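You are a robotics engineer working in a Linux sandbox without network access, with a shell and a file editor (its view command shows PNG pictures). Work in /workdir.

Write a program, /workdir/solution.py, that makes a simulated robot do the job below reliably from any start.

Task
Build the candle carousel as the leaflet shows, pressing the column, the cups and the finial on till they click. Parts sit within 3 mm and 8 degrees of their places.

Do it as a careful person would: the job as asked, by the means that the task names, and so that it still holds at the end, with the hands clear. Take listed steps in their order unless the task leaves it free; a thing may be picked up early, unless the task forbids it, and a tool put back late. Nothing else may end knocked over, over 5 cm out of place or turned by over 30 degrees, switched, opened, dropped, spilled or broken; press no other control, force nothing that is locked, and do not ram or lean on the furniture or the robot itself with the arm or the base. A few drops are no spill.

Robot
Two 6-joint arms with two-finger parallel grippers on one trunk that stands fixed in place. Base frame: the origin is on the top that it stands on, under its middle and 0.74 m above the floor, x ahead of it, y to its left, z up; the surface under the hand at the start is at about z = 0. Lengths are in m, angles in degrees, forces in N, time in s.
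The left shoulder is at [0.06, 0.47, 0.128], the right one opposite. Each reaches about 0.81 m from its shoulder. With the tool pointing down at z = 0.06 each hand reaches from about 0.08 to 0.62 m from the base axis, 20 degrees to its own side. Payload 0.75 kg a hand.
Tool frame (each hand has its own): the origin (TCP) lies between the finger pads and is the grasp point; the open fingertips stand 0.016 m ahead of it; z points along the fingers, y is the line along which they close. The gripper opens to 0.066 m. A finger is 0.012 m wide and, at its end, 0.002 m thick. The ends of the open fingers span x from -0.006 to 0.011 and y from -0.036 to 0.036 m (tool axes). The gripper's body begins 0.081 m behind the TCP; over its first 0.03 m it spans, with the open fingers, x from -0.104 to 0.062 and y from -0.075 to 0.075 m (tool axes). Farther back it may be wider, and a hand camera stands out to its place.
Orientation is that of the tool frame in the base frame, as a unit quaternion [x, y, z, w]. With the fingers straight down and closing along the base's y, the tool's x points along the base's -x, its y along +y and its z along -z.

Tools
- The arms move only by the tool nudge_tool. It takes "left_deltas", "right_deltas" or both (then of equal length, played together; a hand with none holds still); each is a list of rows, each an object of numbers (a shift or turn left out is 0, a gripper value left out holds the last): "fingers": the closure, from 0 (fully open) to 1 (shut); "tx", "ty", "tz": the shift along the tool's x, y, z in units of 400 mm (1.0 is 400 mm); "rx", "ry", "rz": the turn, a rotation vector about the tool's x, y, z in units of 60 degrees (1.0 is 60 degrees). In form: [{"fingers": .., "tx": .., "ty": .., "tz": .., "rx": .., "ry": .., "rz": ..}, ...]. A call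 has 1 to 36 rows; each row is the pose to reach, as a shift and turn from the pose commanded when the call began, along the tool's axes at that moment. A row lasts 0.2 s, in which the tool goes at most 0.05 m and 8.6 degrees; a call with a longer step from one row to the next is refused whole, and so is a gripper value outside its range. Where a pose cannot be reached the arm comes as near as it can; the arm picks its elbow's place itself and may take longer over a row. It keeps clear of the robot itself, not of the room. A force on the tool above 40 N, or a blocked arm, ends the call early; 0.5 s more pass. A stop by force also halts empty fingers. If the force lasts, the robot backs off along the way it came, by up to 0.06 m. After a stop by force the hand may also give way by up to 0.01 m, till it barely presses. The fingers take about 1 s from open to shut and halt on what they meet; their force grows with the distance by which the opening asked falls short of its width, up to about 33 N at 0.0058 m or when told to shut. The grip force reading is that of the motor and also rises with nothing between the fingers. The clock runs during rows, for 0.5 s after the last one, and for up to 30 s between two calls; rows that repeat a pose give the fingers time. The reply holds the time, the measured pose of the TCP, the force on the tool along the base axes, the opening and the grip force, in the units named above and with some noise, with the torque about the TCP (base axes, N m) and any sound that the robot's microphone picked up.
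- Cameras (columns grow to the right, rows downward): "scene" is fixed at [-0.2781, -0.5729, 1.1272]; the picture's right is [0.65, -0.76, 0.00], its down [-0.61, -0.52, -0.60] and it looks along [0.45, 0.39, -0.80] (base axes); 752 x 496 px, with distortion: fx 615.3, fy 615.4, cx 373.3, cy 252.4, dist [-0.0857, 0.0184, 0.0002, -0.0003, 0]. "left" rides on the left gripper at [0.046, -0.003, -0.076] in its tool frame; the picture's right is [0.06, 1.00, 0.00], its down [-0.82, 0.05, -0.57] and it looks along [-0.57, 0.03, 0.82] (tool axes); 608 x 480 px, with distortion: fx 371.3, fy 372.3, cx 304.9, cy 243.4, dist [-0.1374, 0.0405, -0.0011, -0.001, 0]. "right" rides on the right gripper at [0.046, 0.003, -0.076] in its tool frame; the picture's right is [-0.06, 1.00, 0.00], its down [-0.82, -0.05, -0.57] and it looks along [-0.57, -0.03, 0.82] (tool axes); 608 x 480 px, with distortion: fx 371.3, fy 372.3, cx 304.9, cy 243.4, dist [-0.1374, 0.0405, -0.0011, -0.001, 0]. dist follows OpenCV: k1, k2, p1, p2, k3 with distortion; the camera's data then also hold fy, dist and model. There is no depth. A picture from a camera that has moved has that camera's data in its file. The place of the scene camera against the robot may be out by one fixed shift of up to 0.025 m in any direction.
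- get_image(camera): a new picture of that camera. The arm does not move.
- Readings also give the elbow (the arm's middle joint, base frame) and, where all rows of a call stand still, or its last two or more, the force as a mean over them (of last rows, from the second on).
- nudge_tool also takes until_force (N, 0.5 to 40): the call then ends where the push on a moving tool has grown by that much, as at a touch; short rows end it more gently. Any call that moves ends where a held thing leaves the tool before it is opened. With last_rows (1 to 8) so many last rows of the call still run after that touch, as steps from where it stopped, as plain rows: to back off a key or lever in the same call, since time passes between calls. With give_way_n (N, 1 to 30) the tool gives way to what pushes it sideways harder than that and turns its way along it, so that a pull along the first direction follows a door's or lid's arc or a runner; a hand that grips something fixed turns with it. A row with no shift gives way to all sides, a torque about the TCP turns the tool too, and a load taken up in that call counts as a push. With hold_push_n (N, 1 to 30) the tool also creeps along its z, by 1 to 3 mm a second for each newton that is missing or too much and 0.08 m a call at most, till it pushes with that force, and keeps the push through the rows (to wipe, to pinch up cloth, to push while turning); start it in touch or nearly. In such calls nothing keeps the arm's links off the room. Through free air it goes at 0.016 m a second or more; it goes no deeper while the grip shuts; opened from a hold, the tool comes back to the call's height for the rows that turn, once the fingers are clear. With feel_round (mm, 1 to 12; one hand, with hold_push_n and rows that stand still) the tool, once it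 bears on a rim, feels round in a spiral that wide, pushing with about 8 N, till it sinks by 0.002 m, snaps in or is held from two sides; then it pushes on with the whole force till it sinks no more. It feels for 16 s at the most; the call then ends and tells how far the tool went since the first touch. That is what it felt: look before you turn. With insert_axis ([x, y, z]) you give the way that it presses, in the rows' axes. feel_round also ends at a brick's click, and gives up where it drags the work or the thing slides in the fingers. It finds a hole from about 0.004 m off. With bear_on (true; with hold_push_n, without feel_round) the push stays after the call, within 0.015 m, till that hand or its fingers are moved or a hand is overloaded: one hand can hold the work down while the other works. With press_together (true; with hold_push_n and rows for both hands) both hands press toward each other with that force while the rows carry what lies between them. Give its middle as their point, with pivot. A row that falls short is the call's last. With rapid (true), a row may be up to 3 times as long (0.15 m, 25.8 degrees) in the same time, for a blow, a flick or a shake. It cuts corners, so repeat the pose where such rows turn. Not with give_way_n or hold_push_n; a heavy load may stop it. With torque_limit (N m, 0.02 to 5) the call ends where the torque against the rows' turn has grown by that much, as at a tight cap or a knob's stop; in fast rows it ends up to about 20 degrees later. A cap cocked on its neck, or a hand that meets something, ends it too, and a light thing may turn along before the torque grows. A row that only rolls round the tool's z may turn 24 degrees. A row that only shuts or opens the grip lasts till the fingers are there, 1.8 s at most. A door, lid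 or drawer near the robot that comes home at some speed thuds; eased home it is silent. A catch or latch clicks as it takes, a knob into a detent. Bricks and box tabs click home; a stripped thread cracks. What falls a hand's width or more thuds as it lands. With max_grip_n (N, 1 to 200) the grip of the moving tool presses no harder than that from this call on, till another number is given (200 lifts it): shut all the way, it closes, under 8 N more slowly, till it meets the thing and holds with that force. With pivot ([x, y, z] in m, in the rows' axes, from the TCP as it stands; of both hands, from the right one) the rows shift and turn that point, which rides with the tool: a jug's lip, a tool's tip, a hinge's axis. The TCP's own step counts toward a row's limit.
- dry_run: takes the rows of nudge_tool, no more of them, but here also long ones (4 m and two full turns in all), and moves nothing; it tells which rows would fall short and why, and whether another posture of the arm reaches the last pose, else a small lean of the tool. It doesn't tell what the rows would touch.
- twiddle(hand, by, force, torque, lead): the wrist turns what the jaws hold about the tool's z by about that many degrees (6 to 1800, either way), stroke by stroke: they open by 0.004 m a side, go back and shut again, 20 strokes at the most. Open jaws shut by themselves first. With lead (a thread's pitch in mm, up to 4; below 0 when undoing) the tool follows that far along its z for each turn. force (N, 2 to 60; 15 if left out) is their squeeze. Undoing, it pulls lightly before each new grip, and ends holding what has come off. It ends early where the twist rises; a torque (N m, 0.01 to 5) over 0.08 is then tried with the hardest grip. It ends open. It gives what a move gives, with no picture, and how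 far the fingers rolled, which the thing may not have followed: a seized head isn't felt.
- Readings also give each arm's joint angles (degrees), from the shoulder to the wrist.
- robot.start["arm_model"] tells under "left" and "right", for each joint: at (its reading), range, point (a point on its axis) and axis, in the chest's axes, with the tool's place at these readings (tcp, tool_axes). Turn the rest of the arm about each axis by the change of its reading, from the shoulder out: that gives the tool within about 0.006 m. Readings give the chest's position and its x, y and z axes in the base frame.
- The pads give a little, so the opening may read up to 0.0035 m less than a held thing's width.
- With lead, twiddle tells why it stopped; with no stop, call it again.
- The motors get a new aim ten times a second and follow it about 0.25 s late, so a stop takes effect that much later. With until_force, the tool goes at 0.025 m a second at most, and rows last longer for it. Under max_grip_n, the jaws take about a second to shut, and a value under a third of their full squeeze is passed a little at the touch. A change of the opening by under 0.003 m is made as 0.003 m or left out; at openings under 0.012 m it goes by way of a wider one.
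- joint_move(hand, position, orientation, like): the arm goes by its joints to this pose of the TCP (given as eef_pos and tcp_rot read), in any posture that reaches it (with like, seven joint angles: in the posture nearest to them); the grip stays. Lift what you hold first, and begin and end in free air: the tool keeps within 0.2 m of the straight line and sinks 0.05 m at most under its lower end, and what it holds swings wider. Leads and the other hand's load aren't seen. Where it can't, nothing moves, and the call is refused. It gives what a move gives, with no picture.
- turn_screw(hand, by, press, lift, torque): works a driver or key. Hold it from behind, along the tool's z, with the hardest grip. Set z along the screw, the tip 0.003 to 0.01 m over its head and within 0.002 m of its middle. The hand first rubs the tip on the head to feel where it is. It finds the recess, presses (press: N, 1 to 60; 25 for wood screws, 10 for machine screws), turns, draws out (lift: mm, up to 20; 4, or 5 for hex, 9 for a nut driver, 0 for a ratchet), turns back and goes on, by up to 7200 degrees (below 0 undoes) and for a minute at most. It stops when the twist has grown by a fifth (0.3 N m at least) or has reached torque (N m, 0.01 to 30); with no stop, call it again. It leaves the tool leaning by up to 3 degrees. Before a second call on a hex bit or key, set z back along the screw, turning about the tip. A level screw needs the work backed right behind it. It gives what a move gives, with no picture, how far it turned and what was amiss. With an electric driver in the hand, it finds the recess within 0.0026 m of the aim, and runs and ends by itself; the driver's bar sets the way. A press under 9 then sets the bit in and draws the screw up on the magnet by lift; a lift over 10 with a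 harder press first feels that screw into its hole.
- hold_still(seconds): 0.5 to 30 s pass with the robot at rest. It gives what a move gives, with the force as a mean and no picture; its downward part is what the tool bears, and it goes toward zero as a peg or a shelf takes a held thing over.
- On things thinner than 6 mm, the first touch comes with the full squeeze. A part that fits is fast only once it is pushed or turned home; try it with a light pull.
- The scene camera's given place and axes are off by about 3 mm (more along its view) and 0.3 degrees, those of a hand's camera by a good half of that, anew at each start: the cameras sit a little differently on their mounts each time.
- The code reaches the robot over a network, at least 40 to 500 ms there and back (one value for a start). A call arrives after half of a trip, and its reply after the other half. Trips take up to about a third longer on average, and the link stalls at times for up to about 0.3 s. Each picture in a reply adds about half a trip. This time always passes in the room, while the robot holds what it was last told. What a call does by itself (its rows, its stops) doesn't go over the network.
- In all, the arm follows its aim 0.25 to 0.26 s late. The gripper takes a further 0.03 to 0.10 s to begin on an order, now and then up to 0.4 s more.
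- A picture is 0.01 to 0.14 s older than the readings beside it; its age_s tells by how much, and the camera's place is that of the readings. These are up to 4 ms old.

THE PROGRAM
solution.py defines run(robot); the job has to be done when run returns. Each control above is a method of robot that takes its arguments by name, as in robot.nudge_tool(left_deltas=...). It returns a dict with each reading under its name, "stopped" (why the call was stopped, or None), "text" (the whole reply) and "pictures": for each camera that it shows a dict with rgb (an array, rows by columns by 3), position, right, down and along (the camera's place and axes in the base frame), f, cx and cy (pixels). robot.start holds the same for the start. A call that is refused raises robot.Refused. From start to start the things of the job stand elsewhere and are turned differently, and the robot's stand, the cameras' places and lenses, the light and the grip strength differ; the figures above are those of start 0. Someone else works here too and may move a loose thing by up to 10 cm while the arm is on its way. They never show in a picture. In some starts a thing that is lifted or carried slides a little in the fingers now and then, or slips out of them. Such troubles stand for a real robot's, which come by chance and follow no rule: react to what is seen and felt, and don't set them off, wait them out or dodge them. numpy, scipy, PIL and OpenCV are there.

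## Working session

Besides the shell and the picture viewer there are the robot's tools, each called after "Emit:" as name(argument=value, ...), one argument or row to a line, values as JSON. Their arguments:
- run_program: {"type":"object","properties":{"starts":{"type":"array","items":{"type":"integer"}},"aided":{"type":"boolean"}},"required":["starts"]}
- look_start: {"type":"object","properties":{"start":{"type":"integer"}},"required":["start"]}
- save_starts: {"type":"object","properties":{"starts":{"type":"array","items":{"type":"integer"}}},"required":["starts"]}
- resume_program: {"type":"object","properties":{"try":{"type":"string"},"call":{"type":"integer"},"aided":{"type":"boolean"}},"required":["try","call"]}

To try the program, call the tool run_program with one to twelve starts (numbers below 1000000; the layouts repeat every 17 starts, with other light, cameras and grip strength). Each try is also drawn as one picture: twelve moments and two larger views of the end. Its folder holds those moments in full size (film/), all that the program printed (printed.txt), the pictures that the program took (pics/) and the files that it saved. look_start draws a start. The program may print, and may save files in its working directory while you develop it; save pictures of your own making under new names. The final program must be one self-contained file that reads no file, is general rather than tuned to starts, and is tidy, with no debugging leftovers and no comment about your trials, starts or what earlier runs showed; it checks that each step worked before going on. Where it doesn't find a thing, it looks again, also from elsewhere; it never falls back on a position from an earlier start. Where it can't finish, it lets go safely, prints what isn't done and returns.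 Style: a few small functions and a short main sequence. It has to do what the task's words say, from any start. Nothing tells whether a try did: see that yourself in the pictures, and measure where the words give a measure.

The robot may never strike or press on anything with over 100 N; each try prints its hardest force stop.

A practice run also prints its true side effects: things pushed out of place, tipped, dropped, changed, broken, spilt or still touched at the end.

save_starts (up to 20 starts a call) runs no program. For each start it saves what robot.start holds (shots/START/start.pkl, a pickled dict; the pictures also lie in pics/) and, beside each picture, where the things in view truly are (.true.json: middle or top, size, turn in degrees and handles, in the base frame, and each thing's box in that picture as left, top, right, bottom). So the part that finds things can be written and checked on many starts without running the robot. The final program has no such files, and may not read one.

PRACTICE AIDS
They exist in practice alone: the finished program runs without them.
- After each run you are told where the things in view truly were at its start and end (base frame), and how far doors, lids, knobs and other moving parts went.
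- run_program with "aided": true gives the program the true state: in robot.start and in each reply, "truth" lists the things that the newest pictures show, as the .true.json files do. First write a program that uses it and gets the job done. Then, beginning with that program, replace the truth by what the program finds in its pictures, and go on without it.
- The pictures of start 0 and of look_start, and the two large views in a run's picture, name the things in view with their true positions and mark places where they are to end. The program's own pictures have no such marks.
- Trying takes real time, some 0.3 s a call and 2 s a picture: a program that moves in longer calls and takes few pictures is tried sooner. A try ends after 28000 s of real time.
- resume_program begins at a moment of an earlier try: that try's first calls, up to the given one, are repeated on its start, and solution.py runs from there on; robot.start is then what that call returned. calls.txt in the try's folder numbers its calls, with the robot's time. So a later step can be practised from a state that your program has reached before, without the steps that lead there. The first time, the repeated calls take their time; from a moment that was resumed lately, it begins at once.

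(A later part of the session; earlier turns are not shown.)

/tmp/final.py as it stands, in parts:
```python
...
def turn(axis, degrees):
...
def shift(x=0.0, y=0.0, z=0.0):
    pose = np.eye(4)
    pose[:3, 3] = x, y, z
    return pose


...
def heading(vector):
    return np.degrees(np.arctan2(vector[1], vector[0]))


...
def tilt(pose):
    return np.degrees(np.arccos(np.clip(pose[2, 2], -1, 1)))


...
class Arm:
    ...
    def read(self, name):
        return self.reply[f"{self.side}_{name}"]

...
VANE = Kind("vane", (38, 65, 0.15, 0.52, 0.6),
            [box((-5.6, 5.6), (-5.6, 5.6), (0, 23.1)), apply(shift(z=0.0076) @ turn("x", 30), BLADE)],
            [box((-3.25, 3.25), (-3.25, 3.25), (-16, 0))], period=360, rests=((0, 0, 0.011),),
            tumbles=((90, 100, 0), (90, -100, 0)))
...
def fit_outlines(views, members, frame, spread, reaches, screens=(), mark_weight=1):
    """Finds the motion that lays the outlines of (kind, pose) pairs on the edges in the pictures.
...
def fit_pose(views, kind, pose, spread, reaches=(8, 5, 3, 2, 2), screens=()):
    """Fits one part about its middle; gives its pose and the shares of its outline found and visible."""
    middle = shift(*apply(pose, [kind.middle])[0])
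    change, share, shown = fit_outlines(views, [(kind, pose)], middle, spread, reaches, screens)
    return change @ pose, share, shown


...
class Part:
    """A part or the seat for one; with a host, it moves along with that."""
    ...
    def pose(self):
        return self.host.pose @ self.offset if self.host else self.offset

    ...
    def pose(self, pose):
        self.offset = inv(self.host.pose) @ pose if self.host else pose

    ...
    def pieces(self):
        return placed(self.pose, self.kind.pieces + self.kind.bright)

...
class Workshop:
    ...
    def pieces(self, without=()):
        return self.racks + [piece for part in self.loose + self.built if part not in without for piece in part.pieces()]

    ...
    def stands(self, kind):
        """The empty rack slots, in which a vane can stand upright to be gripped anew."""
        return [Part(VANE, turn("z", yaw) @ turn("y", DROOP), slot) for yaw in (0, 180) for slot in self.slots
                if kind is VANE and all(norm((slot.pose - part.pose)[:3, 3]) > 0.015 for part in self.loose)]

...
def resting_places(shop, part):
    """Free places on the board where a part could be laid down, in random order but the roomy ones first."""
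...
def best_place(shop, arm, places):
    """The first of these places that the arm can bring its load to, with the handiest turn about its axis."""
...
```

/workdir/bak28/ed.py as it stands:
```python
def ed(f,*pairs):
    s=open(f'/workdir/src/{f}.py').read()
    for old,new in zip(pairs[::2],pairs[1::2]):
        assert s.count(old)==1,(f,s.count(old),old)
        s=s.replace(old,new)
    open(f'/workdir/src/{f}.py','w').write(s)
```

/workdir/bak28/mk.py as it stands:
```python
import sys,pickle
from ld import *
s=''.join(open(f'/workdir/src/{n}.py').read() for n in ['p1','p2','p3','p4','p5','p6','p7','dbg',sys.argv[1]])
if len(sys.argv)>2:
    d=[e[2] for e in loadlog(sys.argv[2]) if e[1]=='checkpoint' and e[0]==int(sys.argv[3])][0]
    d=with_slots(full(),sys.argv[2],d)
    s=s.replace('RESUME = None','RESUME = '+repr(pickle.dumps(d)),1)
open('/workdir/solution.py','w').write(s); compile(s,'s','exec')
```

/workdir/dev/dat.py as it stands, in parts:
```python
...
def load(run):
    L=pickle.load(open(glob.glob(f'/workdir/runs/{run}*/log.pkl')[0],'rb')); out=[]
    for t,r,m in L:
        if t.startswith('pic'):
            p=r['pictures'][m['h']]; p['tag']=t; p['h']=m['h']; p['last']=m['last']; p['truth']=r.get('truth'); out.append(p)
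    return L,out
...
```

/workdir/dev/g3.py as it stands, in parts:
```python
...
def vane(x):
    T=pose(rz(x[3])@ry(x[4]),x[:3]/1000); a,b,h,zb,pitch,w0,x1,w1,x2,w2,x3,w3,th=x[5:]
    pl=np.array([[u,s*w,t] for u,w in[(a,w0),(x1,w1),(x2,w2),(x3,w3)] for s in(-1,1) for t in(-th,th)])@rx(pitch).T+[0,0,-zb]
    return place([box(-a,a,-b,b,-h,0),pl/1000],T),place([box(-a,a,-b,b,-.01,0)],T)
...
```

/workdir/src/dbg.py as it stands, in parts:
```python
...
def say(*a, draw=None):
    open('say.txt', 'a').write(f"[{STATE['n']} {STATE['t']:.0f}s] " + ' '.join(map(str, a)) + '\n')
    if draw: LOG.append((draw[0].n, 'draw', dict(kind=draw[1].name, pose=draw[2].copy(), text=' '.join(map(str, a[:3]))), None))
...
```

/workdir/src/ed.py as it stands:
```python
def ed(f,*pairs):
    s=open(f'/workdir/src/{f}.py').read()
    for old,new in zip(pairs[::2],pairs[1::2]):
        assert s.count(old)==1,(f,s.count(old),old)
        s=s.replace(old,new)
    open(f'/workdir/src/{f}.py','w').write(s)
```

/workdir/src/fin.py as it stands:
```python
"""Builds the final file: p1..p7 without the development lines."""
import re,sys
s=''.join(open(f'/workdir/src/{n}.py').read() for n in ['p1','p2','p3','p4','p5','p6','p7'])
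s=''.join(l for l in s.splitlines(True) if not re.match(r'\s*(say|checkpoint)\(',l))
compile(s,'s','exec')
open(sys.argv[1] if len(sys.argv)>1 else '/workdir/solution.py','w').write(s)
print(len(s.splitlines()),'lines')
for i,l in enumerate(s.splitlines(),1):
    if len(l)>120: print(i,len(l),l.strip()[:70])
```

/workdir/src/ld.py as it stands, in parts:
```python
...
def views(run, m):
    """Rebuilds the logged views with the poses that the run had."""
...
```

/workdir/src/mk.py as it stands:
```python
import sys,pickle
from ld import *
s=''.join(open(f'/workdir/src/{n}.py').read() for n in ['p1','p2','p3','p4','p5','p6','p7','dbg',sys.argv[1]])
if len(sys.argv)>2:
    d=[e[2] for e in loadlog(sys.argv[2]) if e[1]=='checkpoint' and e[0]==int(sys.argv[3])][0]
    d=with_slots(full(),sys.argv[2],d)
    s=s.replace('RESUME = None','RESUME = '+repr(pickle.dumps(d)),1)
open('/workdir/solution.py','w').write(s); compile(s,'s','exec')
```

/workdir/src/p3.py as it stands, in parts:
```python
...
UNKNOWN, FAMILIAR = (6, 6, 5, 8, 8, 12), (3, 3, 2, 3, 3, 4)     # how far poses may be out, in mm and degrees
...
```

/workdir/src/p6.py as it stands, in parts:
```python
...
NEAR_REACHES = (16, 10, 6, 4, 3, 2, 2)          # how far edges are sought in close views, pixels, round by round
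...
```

```bash
cd /workdir/src; export OMP_NUM_THREADS=1; python - <<'E'
from ed import ed
ed('p5',
'''    return Part(kind, pose if kind.period else shift(*pose[:3, 3]) @ turn("z", heading(pose[:, 2])) @ turn("y", tilt(pose)))
''','''    levelled = shift(*pose[:3, 3]) @ turn("z", heading(pose[:, 2])) @ turn("y", tilt(pose))
    return Part(kind, pose if kind.period else levelled)
''',
'''        return self.racks + [piece for part in self.loose + self.built if part not in without for piece in part.pieces()]
''','''        parts = [part for part in self.loose + self.built if part not in without]
        return self.racks + [piece for part in parts for piece in part.pieces()]
''',
'''    later = copy.copy(shop)
    later.built = [shop.star] + sum(steps, vanes) + [Part(VANE, turn("z", 30) @ vane.offset, vane.host) for vane in vanes]
''','''    later, between = copy.copy(shop), [Part(VANE, turn("z", 30) @ vane.offset, vane.host) for vane in vanes]
    later.built = [shop.star] + sum(steps, vanes) + between
''')
ed('p6','''    place, spin = best_place(shop, arm, itertools.chain(places, shop.stands(arm.load.kind), resting_places(shop, arm.load)))
''','''    places = itertools.chain(places, shop.stands(arm.load.kind), resting_places(shop, arm.load))
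    place, spin = best_place(shop, arm, places)
''')
E
python fin.py /tmp/final.py; python - <<'E'
import ast,re
src=open('/tmp/final.py').read(); t=ast.parse(src)
names=set()
for n in ast.walk(t):
    if isinstance(n,(ast.FunctionDef,ast.ClassDef)): names.add(n.name)
    if isinstance(n,ast.Name) and isinstance(n.ctx,ast.Store): names.add(n.id)
    if isinstance(n,ast.alias): names.add(n.asname or n.name)
    if isinstance(n,ast.Attribute) and isinstance(n.ctx,ast.Store): names.add(n.attr)
for n in sorted(names):
    if len(re.findall(r'\b'+n+r'\b',src))<2: print('unused',n)
for f in ast.walk(t):
    if isinstance(f,ast.FunctionDef):
        st={n.id for n in ast.walk(f) if isinstance(n,ast.Name) and isinstance(n.ctx,ast.Store)}|{a.arg for a in f.args.args}
        ld={n.id for n in ast.walk(f) if isinstance(n,ast.Name) and isinstance(n.ctx,ast.Load)}
        if st-ld-{'_'}: print(f.name,st-ld-{'_'})
E
time timeout 560 python t35.py 027_start386 027_start380 027_start374 025_start360 025_start361
```

```text
1678 lines
unused __post_init__
unused cKDTree
unused run
guesses {'count'}
refit {'shown'}
check_hold {'shown'}
027_start386 y0.012 colL-68(0.2) finL-68(inf)*[506.  82.]t112 cupR45(2.2) cupL15(0.2) cupR15(0.2) cupR0(0.0) cupR0(0.0) canR45(0.8) canL15(0.2) canL15(0.2) canL0(0.2) canL0(0.1) hubR30(0.4) vanR30(1.0) vanR45(0.7) vanR30(1.3) vanL30(1.4) vanL30(1.3) vanL15(1.1) finL-60(0.7) PRESS [inf  0.  0.  0.  0.  0.  0.]
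027_start380 y0.107 colL-68(0.2) finL45(0.0)*[497. 188.]t0 cupR45(0.6) cupL30(0.4) cupL15(0.2) cupR15(0.2) cupR15(0.2) canL0(0.2) canL0(0.2) canL0(0.2) canL0(0.1) canL0(0.1) hubL30(0.5) vanR45(1.5) TURN30 vanR45(1.5) TURN60 vanR45(1.5) vanL0(0.8) vanL0(0.7) vanL15(0.5) finL15(0.2) PRESS [3. 0. 0. 0. 0. 0. 0.]
027_start374 y-0.040 colL-60(0.2) finL105(0.3)*[460.  88.]t83 cupL30(0.5) cupR15(0.2) cupR0(0.0) cupR0(0.0) cupR0(0.0) canR30(0.5) canL30(0.4) canL30(0.4) canL0(0.1) canL0(0.1) hubR15(0.2) vanL30(1.4) vanL30(1.3) vanL30(1.4) vanR30(1.7) vanR15(0.8) vanR15(0.8) finL-45(0.8) PRESS [inf  0.  0.  0.  0.  0.  0.]
025_start360 y-0.093 colR-60(2.0) cupR0(0.1) cupR0(0.1) cupR0(0.0) cupR0(0.0) cupR0(0.0) canR30(0.8) canL30(0.4) canR15(0.2) canL0(0.2) canL0(0.1) hubR0(0.0) vanL45(1.6) vanL30(1.4) vanL45(0.6) vanR15(0.7) vanR0(0.6) vanR0(0.5) finR-60(0.7) PRESS [0.4 0.  0.  0.  0.  0.  0. ]
025_start361 y0.009 colL-60(0.2) cupR30(0.4) cupR15(0.2) cupR0(0.0) cupR0(0.0) cupL0(0.0) canR45(0.6) canL15(0.2) canL15(0.2) canL0(0.1) canL0(0.1) hubR30(0.4) vanR30(1.3) vanR30(1.3) vanR45(0.7) vanL15(1.2) vanL15(0.8) TURN75 vanL15(1.2) finL-68(1.5) PRESS [inf  0.  0.  0.  0.  0.  0.]
real	2m6.498s
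user	2m5.439s
sys	0m0.900s
```

```bash
cd /workdir/src; export OMP_NUM_THREADS=1; python - <<'E'
from ed import ed
ed('p1','ConvexHull, cKDTree','ConvexHull')
ed('p3','''    count, labels, stats, centres = cv2.connectedComponentsWithStats(cv2.dilate(''','''    _, labels, stats, centres = cv2.connectedComponentsWithStats(cv2.dilate(''')
ed('p6','''    _, share, shown = fit_pose(views[-1:], part.kind, pose, FAMILIAR, (3, 2), screens)
    say("refit", part.kind.name, f"{share:.2f} {shown:.2f}",''','''    _, share, _ = fit_pose(views[-1:], part.kind, pose, FAMILIAR, (3, 2), screens)
    say("refit", part.kind.name, f"{share:.2f}",''',
'''        change, share, shown = fit_outlines([view], [(kind, pose)], frame, spread, NEAR_REACHES)''','''        change, share, _ = fit_outlines([view], [(kind, pose)], frame, spread, NEAR_REACHES)''',
'''f"{share:.2f} {shown:.2f} {len(fits)} open''','''f"{share:.2f} {len(fits)} open''')
E
grep -n cKDTree p[1-7].py dbg.py; python mk.py x3; rm -rf ../bak28; mkdir -p ../bak29; cp p[1-7].py ../bak29
```

```text
(no output)
```

Emit:
run_program(
  starts=[390,391,392,394,395,397,398,401,402,403,404,406],
)

```text
start 390: the program ran to its end; ended at 1430 s after 1000 calls; force stops 0; side effects: none; picture: runs/029_start390/film.png
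truly, at the start (base frame, m): star base middle [0.337, 0.008, 0.03], turned -90.0 degrees; carousel candle middle [0.303, 0.371, 0.059], turned -90.0 degrees; carousel candle middle [0.303, 0.327, 0.059], turned -90.0 degrees; carousel candle middle [0.303, 0.283, 0.059], turned -90.0 degrees; carousel candle middle [0.303, 0.239, 0.059], turned -90.0 degrees; carousel candle middle [0.303, 0.195, 0.059], turned -90.0 degrees; fan hub middle [0.468, -0.127, 0.033], turned -90.0 degrees; fan vane middle [0.443, 0.37, 0.041], turned 0.0 degrees; fan vane middle [0.443, 0.308, 0.041], turned 0.0 degrees; fan vane middle [0.443, 0.246, 0.041], turned 0.0 degrees; fan vane middle [0.443, -0.23, 0.041], turned 0.0 degrees; fan vane middle [0.443, -0.292, 0.041], turned 0.0 degrees; fan vane middle [0.443, -0.354, 0.041], turned 0.0 degrees; centre column middle [0.498, 0.064, 0.024], turned -31.0 degrees; candle cup middle [0.185, -0.13, 0.015], turned 159.0 degrees; candle cup middle [0.323, -0.215, 0.027], turned -90.0 degrees
truly, at the end (base frame, m): star base middle [0.337, 0.008, 0.03], turned -90.0 degrees; carousel candle middle [0.412, 0.008, 0.086], turned 27.0 degrees; carousel candle middle [0.355, 0.088, 0.086], turned -115.0 degrees; carousel candle middle [0.26, 0.058, 0.086], turned -139.0 degrees; carousel candle middle [0.26, -0.041, 0.087], turned -161.0 degrees; carousel candle middle [0.353, -0.071, 0.087], turned -59.0 degrees; fan hub middle [0.327, 0.009, 0.207], turned 139.0 degrees; fan vane middle [0.314, -0.061, 0.207], turned -101.0 degrees; fan vane middle [0.26, -0.015, 0.204], turned -161.0 degrees; fan vane middle [0.395, 0.032, 0.208], turned 19.0 degrees; fan vane middle [0.381, -0.038, 0.209], turned -41.0 degrees; fan vane middle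 [0.341, 0.078, 0.204], turned 79.0 degrees; fan vane middle [0.274, 0.055, 0.202], turned 139.0 degrees; centre column middle [0.328, 0.008, 0.124], turned 167.0 degrees; candle cup middle [0.354, 0.088, 0.049], turned 48.0 degrees; candle cup middle [0.26, -0.041, 0.049], turned -70.0 degrees
Setback: a cup is not where it was
The carousel is built.

start 391: the program ran to its end; ended at 1700 s after 1133 calls; force stops 0; side effects: none; picture: runs/029_start391/film.png
truly, at the start (base frame, m): star base middle [0.337, -0.042, 0.03], turned -90.0 degrees; carousel candle middle [0.303, 0.321, 0.059], turned -90.0 degrees; carousel candle middle [0.303, 0.277, 0.059], turned -90.0 degrees; carousel candle middle [0.303, 0.233, 0.059], turned -90.0 degrees; carousel candle middle [0.303, 0.189, 0.059], turned -90.0 degrees; carousel candle middle [0.303, 0.145, 0.059], turned -90.0 degrees; fan hub middle [0.468, -0.177, 0.033], turned -90.0 degrees; fan vane middle [0.443, 0.32, 0.041], turned 0.0 degrees; fan vane middle [0.443, 0.258, 0.041], turned 0.0 degrees; fan vane middle [0.443, 0.196, 0.041], turned 0.0 degrees; fan vane middle [0.443, -0.28, 0.041], turned 0.0 degrees; fan vane middle [0.443, -0.342, 0.041], turned 0.0 degrees; fan vane middle [0.443, -0.404, 0.041], turned 0.0 degrees; centre column middle [0.394, 0.115, 0.027], turned -168.0 degrees; candle cup middle [0.166, -0.192, 0.015], turned 157.0 degrees; candle cup middle [0.371, -0.212, 0.027], turned 55.0 degrees
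truly, at the end (base frame, m): star base middle [0.337, -0.042, 0.03], turned -90.0 degrees; carousel candle middle [0.261, 0.007, 0.086], turned -103.0 degrees; carousel candle middle [0.412, -0.042, 0.086], turned -175.0 degrees; carousel candle middle [0.354, 0.037, 0.086], turned 2.0 degrees; carousel candle middle [0.26, -0.091, 0.086], turned -149.0 degrees; carousel candle middle [0.355, -0.122, 0.086], turned -124.0 degrees; fan hub middle [0.328, -0.042, 0.207], turned -24.0 degrees; fan vane middle [0.385, -0.001, 0.208], turned 36.0 degrees; fan vane middle [0.32, 0.029, 0.205], turned 96.0 degrees; fan vane middle [0.335, -0.113, 0.207], turned -84.0 degrees; fan vane middle [0.263, -0.013, 0.202], turned 156.0 degrees; fan vane middle [0.27, -0.084, 0.203], turned -144.0 degrees; fan vane middle [0.393, -0.071, 0.209], turned -24.0 degrees; centre column middle [0.328, -0.042, 0.124], turned 45.0 degrees; candle cup middle [0.26, 0.007, 0.049], turned -43.0 degrees; candle cup middle [0.26, -0.092, 0.049], turned 62.0 degrees
Setback: the left arm fell short: stopped in row 5 (left hand): the held thing left the tool; the commanded pose is now the measured one
The carousel is built.

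start 392: the program ran to its end; ended at 1604 s after 1133 calls; force stops 0; side effects: none; picture: runs/029_start392/film.png
truly, at the start (base frame, m): star base middle [0.337, 0.008, 0.03], turned -90.0 degrees; carousel candle middle [0.303, 0.371, 0.059], turned -90.0 degrees; carousel candle middle [0.303, 0.327, 0.059], turned -90.0 degrees; carousel candle middle [0.303, 0.283, 0.059], turned -90.0 degrees; carousel candle middle [0.303, 0.239, 0.059], turned -90.0 degrees; carousel candle middle [0.303, 0.195, 0.059], turned -90.0 degrees; fan hub middle [0.468, -0.127, 0.033], turned -90.0 degrees; fan vane middle [0.443, 0.37, 0.041], turned 0.0 degrees; fan vane middle [0.443, 0.308, 0.041], turned 0.0 degrees; fan vane middle [0.443, 0.246, 0.041], turned 0.0 degrees; fan vane middle [0.443, -0.23, 0.041], turned 0.0 degrees; fan vane middle [0.443, -0.292, 0.041], turned 0.0 degrees; fan vane middle [0.443, -0.354, 0.041], turned 0.0 degrees; centre column middle [0.43, 0.163, 0.027], turned -169.0 degrees; candle cup middle [0.176, -0.21, 0.015], turned 82.0 degrees; candle cup middle [0.34, -0.145, 0.027], turned -49.0 degrees
truly, at the end (base frame, m): star base middle [0.335, 0.01, 0.03], turned -90.0 degrees; carousel candle middle [0.41, 0.009, 0.087], turned 20.0 degrees; carousel candle middle [0.352, 0.09, 0.086], turned -87.0 degrees; carousel candle middle [0.258, 0.059, 0.087], turned -47.0 degrees; carousel candle middle [0.258, -0.039, 0.086], turned 22.0 degrees; carousel candle middle [0.352, -0.071, 0.086], turned -141.0 degrees; fan hub middle [0.325, 0.01, 0.207], turned -146.0 degrees; fan vane middle [0.385, 0.049, 0.208], turned 34.0 degrees; fan vane middle [0.389, -0.022, 0.209], turned -26.0 degrees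; fan vane middle [0.262, 0.041, 0.202], turned 154.0 degrees; fan vane middle [0.321, 0.081, 0.205], turned 94.0 degrees; fan vane middle [0.33, -0.061, 0.207], turned -86.0 degrees; fan vane middle [0.266, -0.03, 0.203], turned -146.0 degrees; centre column middle [0.326, 0.01, 0.124], turned 38.0 degrees; candle cup middle [0.352, 0.089, 0.049], turned 45.0 degrees; candle cup middle [0.258, 0.059, 0.049], turned -6.0 degrees
Setback: the right arm does not reach that far
Setback: a cup is not where it was
The carousel is built.

start 394: the program ran to its end; ended at 1517 s after 1001 calls; force stops 0; side effects: none; picture: runs/029_start394/film.png
truly, at the start (base frame, m): star base middle [0.287, -0.092, 0.03], turned -90.0 degrees; carousel candle middle [0.253, 0.227, 0.059], turned -90.0 degrees; carousel candle middle [0.253, 0.183, 0.059], turned -90.0 degrees; carousel candle middle [0.253, 0.139, 0.059], turned -90.0 degrees; carousel candle middle [0.253, 0.095, 0.059], turned -90.0 degrees; fan hub middle [0.418, -0.227, 0.033], turned -90.0 degrees; fan vane middle [0.393, 0.27, 0.041], turned 0.0 degrees; fan vane middle [0.393, 0.208, 0.041], turned 0.0 degrees; fan vane middle [0.393, 0.146, 0.041], turned 0.0 degrees; fan vane middle [0.393, -0.33, 0.041], turned 0.0 degrees; fan vane middle [0.393, -0.392, 0.041], turned 0.0 degrees; fan vane middle [0.393, -0.454, 0.041], turned 0.0 degrees; centre column middle [0.372, 0.051, 0.027], turned -28.0 degrees; candle cup middle [0.192, -0.277, 0.027], turned -25.0 degrees; candle cup middle [0.28, -0.279, 0.027], turned 92.0 degrees; candle cup middle [0.199, -0.336, 0.027], turned 92.0 degrees
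truly, at the end (base frame, m): star base middle [0.287, -0.092, 0.03], turned -90.0 degrees; carousel candle middle [0.21, -0.043, 0.086], turned -60.0 degrees; carousel candle middle [0.305, -0.012, 0.087], turned -73.0 degrees; carousel candle middle [0.362, -0.092, 0.086], turned 152.0 degrees; carousel candle middle [0.303, -0.172, 0.086], turned -5.0 degrees; carousel candle middle [0.21, -0.141, 0.086], turned -159.0 degrees; fan hub middle [0.278, -0.092, 0.207], turned 85.0 degrees; fan vane middle [0.22, -0.051, 0.202], turned 145.0 degrees; fan vane middle [0.342, -0.062, 0.207], turned 25.0 degrees; fan vane middle [0.271, -0.163, 0.207], turned -95.0 degrees; fan vane middle [0.336, -0.133, 0.209], turned -35.0 degrees; fan vane middle [0.284, -0.021, 0.204], turned 85.0 degrees; fan vane middle [0.213, -0.122, 0.204], turned -155.0 degrees; centre column middle [0.278, -0.092, 0.124], turned -170.0 degrees; candle cup middle [0.362, -0.092, 0.049], turned 61.0 degrees; candle cup middle [0.304, -0.012, 0.05], turned -104.0 degrees
The carousel is built.

start 395: the program ran to its end; ended at 1358 s after 914 calls; force stops 0; side effects: carousel vane is still touched; picture: runs/029_start395/film.png
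truly, at the start (base frame, m): star base middle [0.337, 0.008, 0.03], turned -90.0 degrees; carousel candle middle [0.303, 0.371, 0.059], turned -90.0 degrees; carousel candle middle [0.303, 0.327, 0.059], turned -90.0 degrees; carousel candle middle [0.303, 0.283, 0.059], turned -90.0 degrees; carousel candle middle [0.303, 0.239, 0.059], turned -90.0 degrees; carousel candle middle [0.303, 0.195, 0.059], turned -90.0 degrees; fan hub middle [0.468, -0.127, 0.033], turned -90.0 degrees; fan vane middle [0.443, 0.37, 0.041], turned 0.0 degrees; fan vane middle [0.443, 0.308, 0.041], turned 0.0 degrees; fan vane middle [0.443, 0.246, 0.041], turned 0.0 degrees; fan vane middle [0.443, -0.23, 0.041], turned 0.0 degrees; fan vane middle [0.443, -0.292, 0.041], turned 0.0 degrees; fan vane middle [0.443, -0.354, 0.041], turned 0.0 degrees; centre column middle [0.477, 0.173, 0.027], turned -120.0 degrees; candle cup middle [0.183, -0.247, 0.015], turned 64.0 degrees; candle cup middle [0.381, -0.163, 0.027], turned 5.0 degrees
truly, at the end (base frame, m): star base middle [0.337, 0.008, 0.03], turned -90.0 degrees; carousel candle middle [0.26, -0.042, 0.087], turned 59.0 degrees; carousel candle middle [0.261, 0.057, 0.086], turned 74.0 degrees; carousel candle middle [0.354, 0.087, 0.087], turned -163.0 degrees; carousel candle middle [0.413, 0.007, 0.087], turned 148.0 degrees; carousel candle middle [0.354, -0.072, 0.087], turned -11.0 degrees; fan hub middle [0.328, 0.008, 0.207], turned -91.0 degrees; fan vane middle [0.443, 0.371, 0.041], turned 0.0 degrees; fan vane middle [0.444, 0.309, 0.041], turned 0.0 degrees; fan vane middle [0.429, 0.086, 0.264], turned 29.0 degrees; fan vane middle [0.265, -0.027, 0.205], turned -151.0 degrees; fan vane middle [0.329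, 0.079, 0.206], turned 89.0 degrees; fan vane middle [0.389, -0.029, 0.206], turned -31.0 degrees; centre column middle [0.328, 0.008, 0.124], turned 47.0 degrees; candle cup middle [0.354, -0.072, 0.049], turned -86.0 degrees; candle cup middle [0.412, 0.008, 0.049], turned -166.0 degrees
Setback: a cup is not where it was
Setback: the right arm fell short: stopped in row 8 (right hand): the held thing left the tool; the commanded pose is now the measured one
CRASH

start 397: the program ran to its end; ended at 1505 s after 1059 calls; force stops 0; side effects: none; picture: runs/029_start397/film.png
truly, at the start (base frame, m): star base middle [0.337, 0.108, 0.03], turned -90.0 degrees; carousel candle middle [0.303, 0.471, 0.059], turned -90.0 degrees; carousel candle middle [0.303, 0.427, 0.059], turned -90.0 degrees; carousel candle middle [0.303, 0.383, 0.059], turned -90.0 degrees; carousel candle middle [0.303, 0.339, 0.059], turned -90.0 degrees; carousel candle middle [0.303, 0.295, 0.059], turned -90.0 degrees; fan hub middle [0.468, -0.027, 0.033], turned -90.0 degrees; fan vane middle [0.443, 0.47, 0.041], turned 0.0 degrees; fan vane middle [0.443, 0.408, 0.041], turned 0.0 degrees; fan vane middle [0.443, 0.346, 0.041], turned 0.0 degrees; fan vane middle [0.443, -0.13, 0.041], turned 0.0 degrees; fan vane middle [0.443, -0.192, 0.041], turned 0.0 degrees; fan vane middle [0.443, -0.254, 0.041], turned 0.0 degrees; centre column middle [0.494, 0.269, 0.027], turned 82.0 degrees; candle cup middle [0.187, -0.179, 0.018], turned 22.0 degrees; candle cup middle [0.323, -0.115, 0.027], turned -90.0 degrees
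truly, at the end (base frame, m): star base middle [0.337, 0.108, 0.03], turned -90.0 degrees; carousel candle middle [0.259, 0.059, 0.087], turned -9.0 degrees; carousel candle middle [0.412, 0.109, 0.086], turned -9.0 degrees; carousel candle middle [0.26, 0.157, 0.086], turned -87.0 degrees; carousel candle middle [0.354, 0.187, 0.086], turned -36.0 degrees; carousel candle middle [0.353, 0.028, 0.087], turned 127.0 degrees; fan hub middle [0.328, 0.108, 0.207], turned 61.0 degrees; fan vane middle [0.257, 0.108, 0.203], turned -179.0 degrees; fan vane middle [0.291, 0.169, 0.202], turned 121.0 degrees; fan vane middle [0.293, 0.046, 0.207], turned -119.0 degrees; fan vane middle [0.399, 0.109, 0.208], turned 1.0 degrees; fan vane middle [0.364, 0.047, 0.209], turned -59.0 degrees; fan vane middle [0.363, 0.17, 0.204], turned 61.0 degrees; centre column middle [0.328, 0.108, 0.124], turned 47.0 degrees; candle cup middle [0.412, 0.108, 0.049], turned -84.0 degrees; candle cup middle [0.26, 0.058, 0.049], turned 134.0 degrees
Setback: a cup is not where it was
The carousel is built.

start 398: the program ran to its end; ended at 1554 s after 1066 calls; force stops 0; side effects: none; picture: runs/029_start398/film.png
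truly, at the start (base frame, m): star base middle [0.337, -0.042, 0.03], turned -90.0 degrees; carousel candle middle [0.303, 0.321, 0.059], turned -90.0 degrees; carousel candle middle [0.303, 0.277, 0.059], turned -90.0 degrees; carousel candle middle [0.303, 0.233, 0.059], turned -90.0 degrees; carousel candle middle [0.303, 0.189, 0.059], turned -90.0 degrees; carousel candle middle [0.303, 0.145, 0.059], turned -90.0 degrees; fan hub middle [0.468, -0.177, 0.033], turned -90.0 degrees; fan vane middle [0.443, 0.32, 0.041], turned 0.0 degrees; fan vane middle [0.443, 0.258, 0.041], turned 0.0 degrees; fan vane middle [0.443, 0.196, 0.041], turned 0.0 degrees; fan vane middle [0.443, -0.28, 0.041], turned 0.0 degrees; fan vane middle [0.443, -0.342, 0.041], turned 0.0 degrees; fan vane middle [0.443, -0.404, 0.041], turned 0.0 degrees; centre column middle [0.454, 0.118, 0.027], turned -135.0 degrees; candle cup middle [0.2, -0.271, 0.015], turned -52.0 degrees; candle cup middle [0.317, -0.21, 0.027], turned -4.0 degrees
truly, at the end (base frame, m): star base middle [0.339, -0.042, 0.03], turned -90.0 degrees; carousel candle middle [0.261, -0.091, 0.086], turned 2.0 degrees; carousel candle middle [0.355, 0.039, 0.086], turned 12.0 degrees; carousel candle middle [0.261, 0.007, 0.086], turned -104.0 degrees; carousel candle middle [0.414, -0.041, 0.087], turned 146.0 degrees; carousel candle middle [0.357, -0.122, 0.087], turned 10.0 degrees; fan hub middle [0.33, -0.042, 0.207], turned -94.0 degrees; fan vane middle [0.266, -0.073, 0.206], turned -154.0 degrees; fan vane middle [0.335, 0.029, 0.208], turned 86.0 degrees; fan vane middle [0.394, -0.011, 0.205], turned 26.0 degrees; fan vane middle [0.271, -0.002, 0.208], turned 146.0 degrees; fan vane middle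 [0.389, -0.082, 0.203], turned -34.0 degrees; fan vane middle [0.325, -0.113, 0.203], turned -94.0 degrees; centre column middle [0.33, -0.042, 0.124], turned 44.0 degrees; candle cup middle [0.262, -0.092, 0.049], turned -133.0 degrees; candle cup middle [0.261, 0.007, 0.049], turned 120.0 degrees
Setback: the right arm fell short: stopped in row 7 (right hand): the held thing left the tool; the commanded pose is now the measured one
Setback: the cup has turned too far in the hand
The carousel is built.

start 401: the program ran to its end; ended at 1650 s after 1004 calls; force stops 0; side effects: none; picture: runs/029_start401/film.png
truly, at the start (base frame, m): star base middle [0.337, 0.008, 0.03], turned -90.0 degrees; carousel candle middle [0.303, 0.327, 0.059], turned -90.0 degrees; carousel candle middle [0.303, 0.283, 0.059], turned -90.0 degrees; carousel candle middle [0.303, 0.239, 0.059], turned -90.0 degrees; carousel candle middle [0.303, 0.195, 0.059], turned -90.0 degrees; fan hub middle [0.468, -0.127, 0.033], turned -90.0 degrees; fan vane middle [0.443, 0.37, 0.041], turned 0.0 degrees; fan vane middle [0.443, 0.308, 0.041], turned 0.0 degrees; fan vane middle [0.443, 0.246, 0.041], turned 0.0 degrees; fan vane middle [0.443, -0.23, 0.041], turned 0.0 degrees; fan vane middle [0.443, -0.292, 0.041], turned 0.0 degrees; fan vane middle [0.443, -0.354, 0.041], turned 0.0 degrees; centre column middle [0.481, 0.027, 0.027], turned -117.0 degrees; candle cup middle [0.168, -0.237, 0.015], turned -73.0 degrees; candle cup middle [0.365, -0.168, 0.027], turned -7.0 degrees; candle cup middle [0.23, -0.191, 0.027], turned 66.0 degrees
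truly, at the end (base frame, m): star base middle [0.337, 0.008, 0.03], turned -90.0 degrees; carousel candle middle [0.411, 0.009, 0.086], turned 20.0 degrees; carousel candle middle [0.354, 0.089, 0.087], turned 48.0 degrees; carousel candle middle [0.26, 0.058, 0.086], turned 164.0 degrees; carousel candle middle [0.26, -0.041, 0.087], turned -4.0 degrees; carousel candle middle [0.354, -0.072, 0.086], turned -148.0 degrees; fan hub middle [0.328, 0.008, 0.207], turned 2.0 degrees; fan vane middle [0.295, -0.055, 0.206], turned -118.0 degrees; fan vane middle [0.366, -0.052, 0.209], turned -58.0 degrees; fan vane middle [0.361, 0.071, 0.206], turned 62.0 degrees; fan vane middle [0.399, 0.011, 0.208], turned 2.0 degrees; fan vane middle [0.257, 0.006, 0.203], turned -178.0 degrees; fan vane middle [0.29, 0.069, 0.203], turned 122.0 degrees; candle cup middle [0.26, 0.058, 0.049], turned 108.0 degrees; candle cup middle [0.412, 0.008, 0.049], turned -51.0 degrees; candle cup middle [0.354, 0.088, 0.049], turned 149.0 degrees
The carousel is built.

start 402: the program ran to its end; ended at 1618 s after 1007 calls; force stops 0; side effects: none; picture: runs/029_start402/film.png
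truly, at the start (base frame, m): star base middle [0.337, 0.008, 0.03], turned -90.0 degrees; carousel candle middle [0.303, 0.371, 0.059], turned -90.0 degrees; carousel candle middle [0.303, 0.327, 0.059], turned -90.0 degrees; carousel candle middle [0.303, 0.283, 0.059], turned -90.0 degrees; carousel candle middle [0.303, 0.239, 0.059], turned -90.0 degrees; carousel candle middle [0.303, 0.195, 0.059], turned -90.0 degrees; fan hub middle [0.468, -0.127, 0.033], turned -90.0 degrees; fan vane middle [0.443, 0.37, 0.041], turned 0.0 degrees; fan vane middle [0.443, 0.308, 0.04], turned 0.0 degrees; fan vane middle [0.443, 0.246, 0.041], turned 0.0 degrees; fan vane middle [0.443, -0.23, 0.041], turned 0.0 degrees; fan vane middle [0.443, -0.292, 0.041], turned 0.0 degrees; fan vane middle [0.443, -0.354, 0.041], turned 0.0 degrees; centre column middle [0.4, 0.18, 0.026], turned 70.0 degrees; candle cup middle [0.294, -0.141, 0.027], turned 18.0 degrees; candle cup middle [0.323, -0.215, 0.027], turned -90.0 degrees
truly, at the end (base frame, m): star base middle [0.337, 0.008, 0.03], turned -90.0 degrees; carousel candle middle [0.26, -0.041, 0.087], turned -61.0 degrees; carousel candle middle [0.26, 0.058, 0.086], turned 78.0 degrees; carousel candle middle [0.354, 0.088, 0.086], turned 66.0 degrees; carousel candle middle [0.353, -0.072, 0.086], turned -27.0 degrees; fan hub middle [0.327, 0.008, 0.207], turned -93.0 degrees; fan vane middle [0.264, -0.025, 0.203], turned -152.0 degrees; fan vane middle [0.387, -0.03, 0.209], turned -33.0 degrees; fan vane middle [0.331, 0.079, 0.205], turned 87.0 degrees; fan vane middle [0.267, 0.046, 0.203], turned 147.0 degrees; fan vane middle [0.39, 0.041, 0.208], turned 27.0 degrees; fan vane middle [0.324, -0.063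, 0.206], turned -92.0 degrees; centre column middle [0.328, 0.008, 0.124], turned 59.0 degrees; candle cup middle [0.26, 0.058, 0.049], turned -139.0 degrees; candle cup middle [0.412, 0.007, 0.049], turned -167.0 degrees; candle cup middle [0.259, -0.041, 0.049], turned -114.0 degrees
The carousel is built.

start 403: the program ran to its end; ended at 1407 s after 1068 calls; force stops 0; side effects: none; picture: runs/029_start403/film.png
truly, at the start (base frame, m): star base middle [0.337, 0.008, 0.03], turned -90.0 degrees; carousel candle middle [0.303, 0.371, 0.059], turned -90.0 degrees; carousel candle middle [0.303, 0.327, 0.059], turned -90.0 degrees; carousel candle middle [0.303, 0.283, 0.059], turned -90.0 degrees; carousel candle middle [0.303, 0.239, 0.059], turned -90.0 degrees; carousel candle middle [0.303, 0.195, 0.059], turned -90.0 degrees; fan hub middle [0.468, -0.127, 0.033], turned -90.0 degrees; fan vane middle [0.443, 0.37, 0.041], turned 0.0 degrees; fan vane middle [0.443, 0.308, 0.041], turned 0.0 degrees; fan vane middle [0.443, 0.246, 0.041], turned 0.0 degrees; fan vane middle [0.443, -0.23, 0.041], turned 0.0 degrees; fan vane middle [0.443, -0.292, 0.04], turned 0.0 degrees; fan vane middle [0.443, -0.354, 0.041], turned 0.0 degrees; centre column middle [0.484, 0.172, 0.027], turned -110.0 degrees; candle cup middle [0.32, -0.184, 0.027], turned 95.0 degrees; candle cup middle [0.178, -0.129, 0.015], turned -47.0 degrees
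truly, at the end (base frame, m): star base middle [0.337, 0.008, 0.03], turned -90.0 degrees; carousel candle middle [0.261, -0.041, 0.086], turned -61.0 degrees; carousel candle middle [0.354, 0.089, 0.086], turned -25.0 degrees; carousel candle middle [0.26, 0.057, 0.086], turned -21.0 degrees; carousel candle middle [0.412, 0.009, 0.086], turned -51.0 degrees; carousel candle middle [0.354, -0.071, 0.086], turned -14.0 degrees; fan hub middle [0.328, 0.009, 0.207], turned -148.0 degrees; fan vane middle [0.266, 0.042, 0.205], turned 152.0 degrees; fan vane middle [0.268, -0.029, 0.208], turned -148.0 degrees; fan vane middle [0.389, 0.046, 0.204], turned 32.0 degrees; fan vane middle [0.391, -0.025, 0.206], turned -28.0 degrees; fan vane middle [0.326, 0.08, 0.203], turned 92.0 degrees; fan vane middle [0.33, -0.063, 0.209], turned -88.0 degrees; centre column middle [0.328, 0.008, 0.124], turned 40.0 degrees; candle cup middle [0.412, 0.008, 0.049], turned 167.0 degrees; candle cup middle [0.26, -0.041, 0.049], turned 57.0 degrees
The carousel is built.

start 404: the program ran to its end; ended at 1518 s after 1080 calls; force stops 0; side effects: none; picture: runs/029_start404/film.png
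truly, at the start (base frame, m): star base middle [0.337, 0.008, 0.03], turned -90.0 degrees; carousel candle middle [0.303, 0.371, 0.059], turned -90.0 degrees; carousel candle middle [0.303, 0.327, 0.059], turned -90.0 degrees; carousel candle middle [0.303, 0.283, 0.059], turned -90.0 degrees; carousel candle middle [0.303, 0.239, 0.059], turned -90.0 degrees; carousel candle middle [0.303, 0.195, 0.059], turned -90.0 degrees; fan hub middle [0.468, -0.127, 0.033], turned -90.0 degrees; fan vane middle [0.443, 0.37, 0.041], turned 0.0 degrees; fan vane middle [0.443, 0.308, 0.041], turned 0.0 degrees; fan vane middle [0.443, 0.246, 0.041], turned 0.0 degrees; fan vane middle [0.443, -0.23, 0.041], turned 0.0 degrees; fan vane middle [0.443, -0.292, 0.041], turned 0.0 degrees; fan vane middle [0.443, -0.354, 0.041], turned 0.0 degrees; centre column middle [0.494, 0.134, 0.027], turned 80.0 degrees; candle cup middle [0.191, -0.276, 0.015], turned -148.0 degrees; candle cup middle [0.385, -0.141, 0.027], turned 21.0 degrees
truly, at the end (base frame, m): star base middle [0.337, 0.008, 0.03], turned -90.0 degrees; carousel candle middle [0.354, 0.089, 0.086], turned 157.0 degrees; carousel candle middle [0.412, 0.008, 0.086], turned 57.0 degrees; carousel candle middle [0.26, -0.042, 0.087], turned 81.0 degrees; carousel candle middle [0.26, 0.057, 0.086], turned 52.0 degrees; carousel candle middle [0.354, -0.07, 0.087], turned -73.0 degrees; fan hub middle [0.328, 0.008, 0.207], turned -103.0 degrees; fan vane middle [0.396, 0.029, 0.204], turned 17.0 degrees; fan vane middle [0.313, -0.062, 0.206], turned -103.0 degrees; fan vane middle [0.276, 0.056, 0.208], turned 137.0 degrees; fan vane middle [0.344, 0.077, 0.205], turned 77.0 degrees; fan vane middle [0.26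, -0.013, 0.208], turned -163.0 degrees; fan vane middle [0.38, -0.04, 0.203], turned -43.0 degrees; centre column middle [0.328, 0.008, 0.124], turned 45.0 degrees; candle cup middle [0.26, -0.042, 0.049], turned 131.0 degrees; candle cup middle [0.354, 0.088, 0.049], turned 40.0 degrees
Setback: a cup is not where it was
The carousel is built.

start 406: the program ran to its end; ended at 1023 s after 488 calls; force stops 0; side effects: none; picture: runs/029_start406/film.png
truly, at the start (base frame, m): star base middle [0.333, 0.053, 0.03], turned -91.0 degrees; carousel candle middle [0.304, 0.416, 0.059], turned -91.0 degrees; carousel candle middle [0.303, 0.372, 0.059], turned -91.0 degrees; carousel candle middle [0.302, 0.328, 0.059], turned -91.0 degrees; carousel candle middle [0.302, 0.284, 0.059], turned -91.0 degrees; carousel candle middle [0.301, 0.24, 0.059], turned -91.0 degrees; fan hub middle [0.462, -0.084, 0.033], turned -91.0 degrees; fan vane middle [0.444, 0.413, 0.041], turned -1.0 degrees; fan vane middle [0.443, 0.351, 0.04], turned -1.0 degrees; fan vane middle [0.442, 0.289, 0.041], turned -1.0 degrees; fan vane middle [0.436, -0.187, 0.041], turned -1.0 degrees; fan vane middle [0.435, -0.249, 0.041], turned -1.0 degrees; fan vane middle [0.434, -0.311, 0.041], turned -1.0 degrees; centre column middle [0.44, 0.21, 0.027], turned -65.0 degrees; candle cup middle [0.238, -0.19, 0.027], turned 90.0 degrees; candle cup middle [0.329, -0.135, 0.027], turned -64.0 degrees
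truly, at the end (base frame, m): star base middle [0.333, 0.053, 0.03], turned -91.0 degrees; carousel candle middle [0.304, 0.416, 0.059], turned -91.0 degrees; carousel candle middle [0.303, 0.372, 0.059], turned -91.0 degrees; carousel candle middle [0.302, 0.328, 0.059], turned -91.0 degrees; carousel candle middle [0.302, 0.284, 0.059], turned -91.0 degrees; carousel candle middle [0.301, 0.24, 0.059], turned -91.0 degrees; fan hub middle [0.462, -0.084, 0.033], turned -91.0 degrees; fan vane middle [0.444, 0.413, 0.041], turned -1.0 degrees; fan vane middle [0.443, 0.351, 0.041], turned -1.0 degrees; fan vane middle [0.442, 0.289, 0.041], turned -1.0 degrees; fan vane middle [0.436, -0.187, 0.041], turned -1.0 degrees; fan vane middle [0.435, -0.249, 0.041], turned -1.0 degrees; fan vane middle [0.434, -0.311, 0.041], turned -1.0 degrees; centre column middle [0.324, 0.053, 0.124], turned 59.0 degrees; candle cup middle [0.306, -0.141, 0.028], turned 58.0 degrees; candle cup middle [0.408, 0.052, 0.049], turned 57.0 degrees
Setback: the right arm fell short: stopped in row 9 (right hand): the held thing left the tool; the commanded pose is now the measured one
Setback: no hand can bring a cup to its seat
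Setback: no hand can bring a cup to its seat
Setback: no hand can bring a cup to its seat
Setback: no hand can bring a cup to its seat
Setback: no hand can bring a cup to its seat
Setback: no hand can bring a cup to its seat
Setback: no hand can bring a cup to its seat
Setback: no hand can bring a cup to its seat
Not fitted: cup, candle, candle, candle, candle, candle, hub, vane, vane, vane, vane, vane, vane, finial
```

```bash
cd /workdir; tail -22 runs/029_start395/say.txt | cut -c1-200; echo; ./sy 029_start406 330 420 'down' | cut -c1-200; ./st 029
```

```text
[912 1354s] hold vane 0.93 1 open 0.0109 [ 0.2  0.2 -0.2] [-0.4  0.1  0.4]
[912 1354s] to [351.2  23.7 205.2] t1.7@27 y28.9 True
[914 1357s] hold vane 0.90 1 open 0.0109 [-0.  -0.   0.3] [-0.   0.3  0.3]
[914 1357s] host hub 0.81 0.33 [ 0.7 -1.3  0.2] [325.    7.5 186.9] t0.8@-148 y-1.4 1
[914 1357s] p, seats))
    ~~~~^^^^^^^^^^^^^^^^^^^^^^^^^^^^^^^
  File "solution.py", line 1494, in move
    deliver(shop, arm, [place])
    ~~~~~~~^^^^^^^^^^^^^^^^^^^^
  File "solution.py", line 1486, in deliver
    fit(shop, arm, place, spin, view) if place.host else lay_down(shop, arm, place, spin)
    ~~~^^^^^^^^^^^^^^^^^^^^^^^^^^^^^^
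  File "solution.py", line 1450, in fit
    travel(arm, shop.relief(), arm.reach(shift(z=LIFT) @ seat.pose @ spin @ inv(arm.load.pose)))
    ~~~~~~^^^^^^^^^^^^^^^^^^^^^^^^^^^^^^^^^^^^^^^^^^^^^^^^^^^^^^^^^^^^^^^^^^^^^^^^^^^^^^^^^^^^^^
  File "solution.py", line 736, in travel
    path = subdivide(route, 1.5)
  File "solution.py", line 140, in subdivide
    legs = [np.linspace(a, b, int(abs(b - a).max() / step) + 2)[1:] for a, b in zip(waypoints, waypoints[1:])]
                              ~~~^^^^^^^^^^^^^^^^^^^^^^^^^
ValueError: cannot convert float NaN to integer


330 refit cup 0.97 [0.8 0.2 0.6] [233 -191 13] t0.2@176 y38
333 refit cup 0.95 [-0.1 0.2 -0.9] [233 -191 12] t0.2@133 y177
338 grasp err [0.6 0.7 -0.3] [-0.7, 0.9, 0.0] [58 5.6 120 -0.2 53 19]
341 hold cup 0.87 1 open 0.0184 [0.7 -0.2 0.2] [0.2 -0.2 0]
341 to [346 -30 34] t0.2@-112 y-1.7 True
342 stopped in row 9 (right hand): the held thing left the tool
342 SETBACK the right arm fell short: stopped in row 9 (right hand): the held thing left the tool
356 host star base 0.81 0.90 [-0.5 0.1 -0.2] [322 50 12] t0.2@-111 y-1.6 1
356 examine cup 0.19 0.98 [-3.7 1.2 -0.5] 0.7
356 examine cup 0.25 0.99 [2.3 0.3 1.2] 1.6
360 search [0.3 -0.1 0] 0 [] ['[288 -142 33] t118@-6 y174']
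362 search [0.3 -0.1 0] 3 [] ['[288 -142 35] t119@-6 y174']
362 detour inf 101 56
362 MOVE cup right from [315 -337 13] t0.9@-122 y-121 to [252 2.8 33] t0.2@-111 y-1.6 True lean 0
366 refit cup 0.97 [-0.9 -0.5 0.1] [314 -338 13] t0.4@19 y-121
369 refit cup 0.96 [-0.3 -0.1 -0.7] [314 -338 13] t0.5@8 y18
371 grasp err [-0.6 0.2 -1.7] [0.5, 0.1, 2.0] [27 -2 129 0.1 53 149]
374 hold cup 0.94 1 open 0.0187 [-0.6 -0.1 0.1] [-0.1 -0.2 0]
374 to [252 2.8 33] t0.2@-111 y-1.6 True
376 hold cup 0.83 1 open 0.0187 [-0.3 -0.1 0.6] [0.2 -0.7 -0]
376 host star base 0.87 0.03 [-0.1 -0 -0.3] [321 50 11] t0.2@-115 y-1.4 1
379 hold cup 0.71 40 open 0.0187 [-0.9 -0.1 0.4] [0 -3.4 0]
381 hover [0 0] [-0.6 0.3 17] [68 30 73 -0.1 72 154]
400 ['heard: snap']
400 end [0.1 0.6 -0.5] 18 True
401 touch cup True [0.2 0.5]
405 detour inf 101 69
405 SETBACK no hand can bring a cup to its seat
415 host star base 0.78 0.90 [0.3 -0.2 0.7] [322 50 12] t0.2@-108 y-1.5 1
415 examine cup 0.24 0.99 [2.4 0.3 0.9] 1.5
415 detour inf 101 68
415 SETBACK no hand can bring a cup to its seat
390 col + cup +++++ can +++++ hub + van ++++++ fin +
391 col + cup +++++ can +++++ hub + van ++-+++++ fin +
392 col + cup -++--+++ can +++++ hub + van +-++-+++ fin +
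394 col + cup +++++ can +++++ hub + van +---+++++ fin +
395 col + cup ++-+++ can +++++ hub + van +-+---+
397 col + cup +++++ can +-++++ hub + van ++++++ fin +
398 col + cup +-++++ can +++++ hub + van ++++-+-+ fin +
401 col + cup +++++ can +++++ hub + van +++-+++ fin +
402 col + cup +++++ can +++++ hub + van +-+++++ fin +
403 col + cup -+++++ can +++++ hub + van +-----+++++ fin +
404 col + cup +++++ can +++++ hub + van -++++++ fin ---+
406 col + cup ++++
column 12 of 12 xy rms 1.1 z [0.3 1.5 1.9 2.9 3. ] F [11.4 17.5 23.1]
cup 59 of 65 xy rms 1.1 z [-5.4 -3.1 -0.7  0.9  2.1] F [13.1 17.9 23.4]
candle 55 of 56 xy rms 1.1 z [-3.5 -1.3 -0.3  1.3  3. ] F [ 1.4  8.9 15.3]
hub 11 of 11 xy rms 0.9 z [-1.5 -1.5 -0.9 -0.3  1. ] F [ 3.3  6.3 10.5]
vane 64 of 84 xy rms 1.7 z [-4.  -3.1 -1.8 -0.6  1.5] F [ 3.   6.8 10.4]
finial 10 of 13 xy rms 0.8 z [0.7 1.1 2.  2.8 3.3] F [3.8 8.3 9.7]
```

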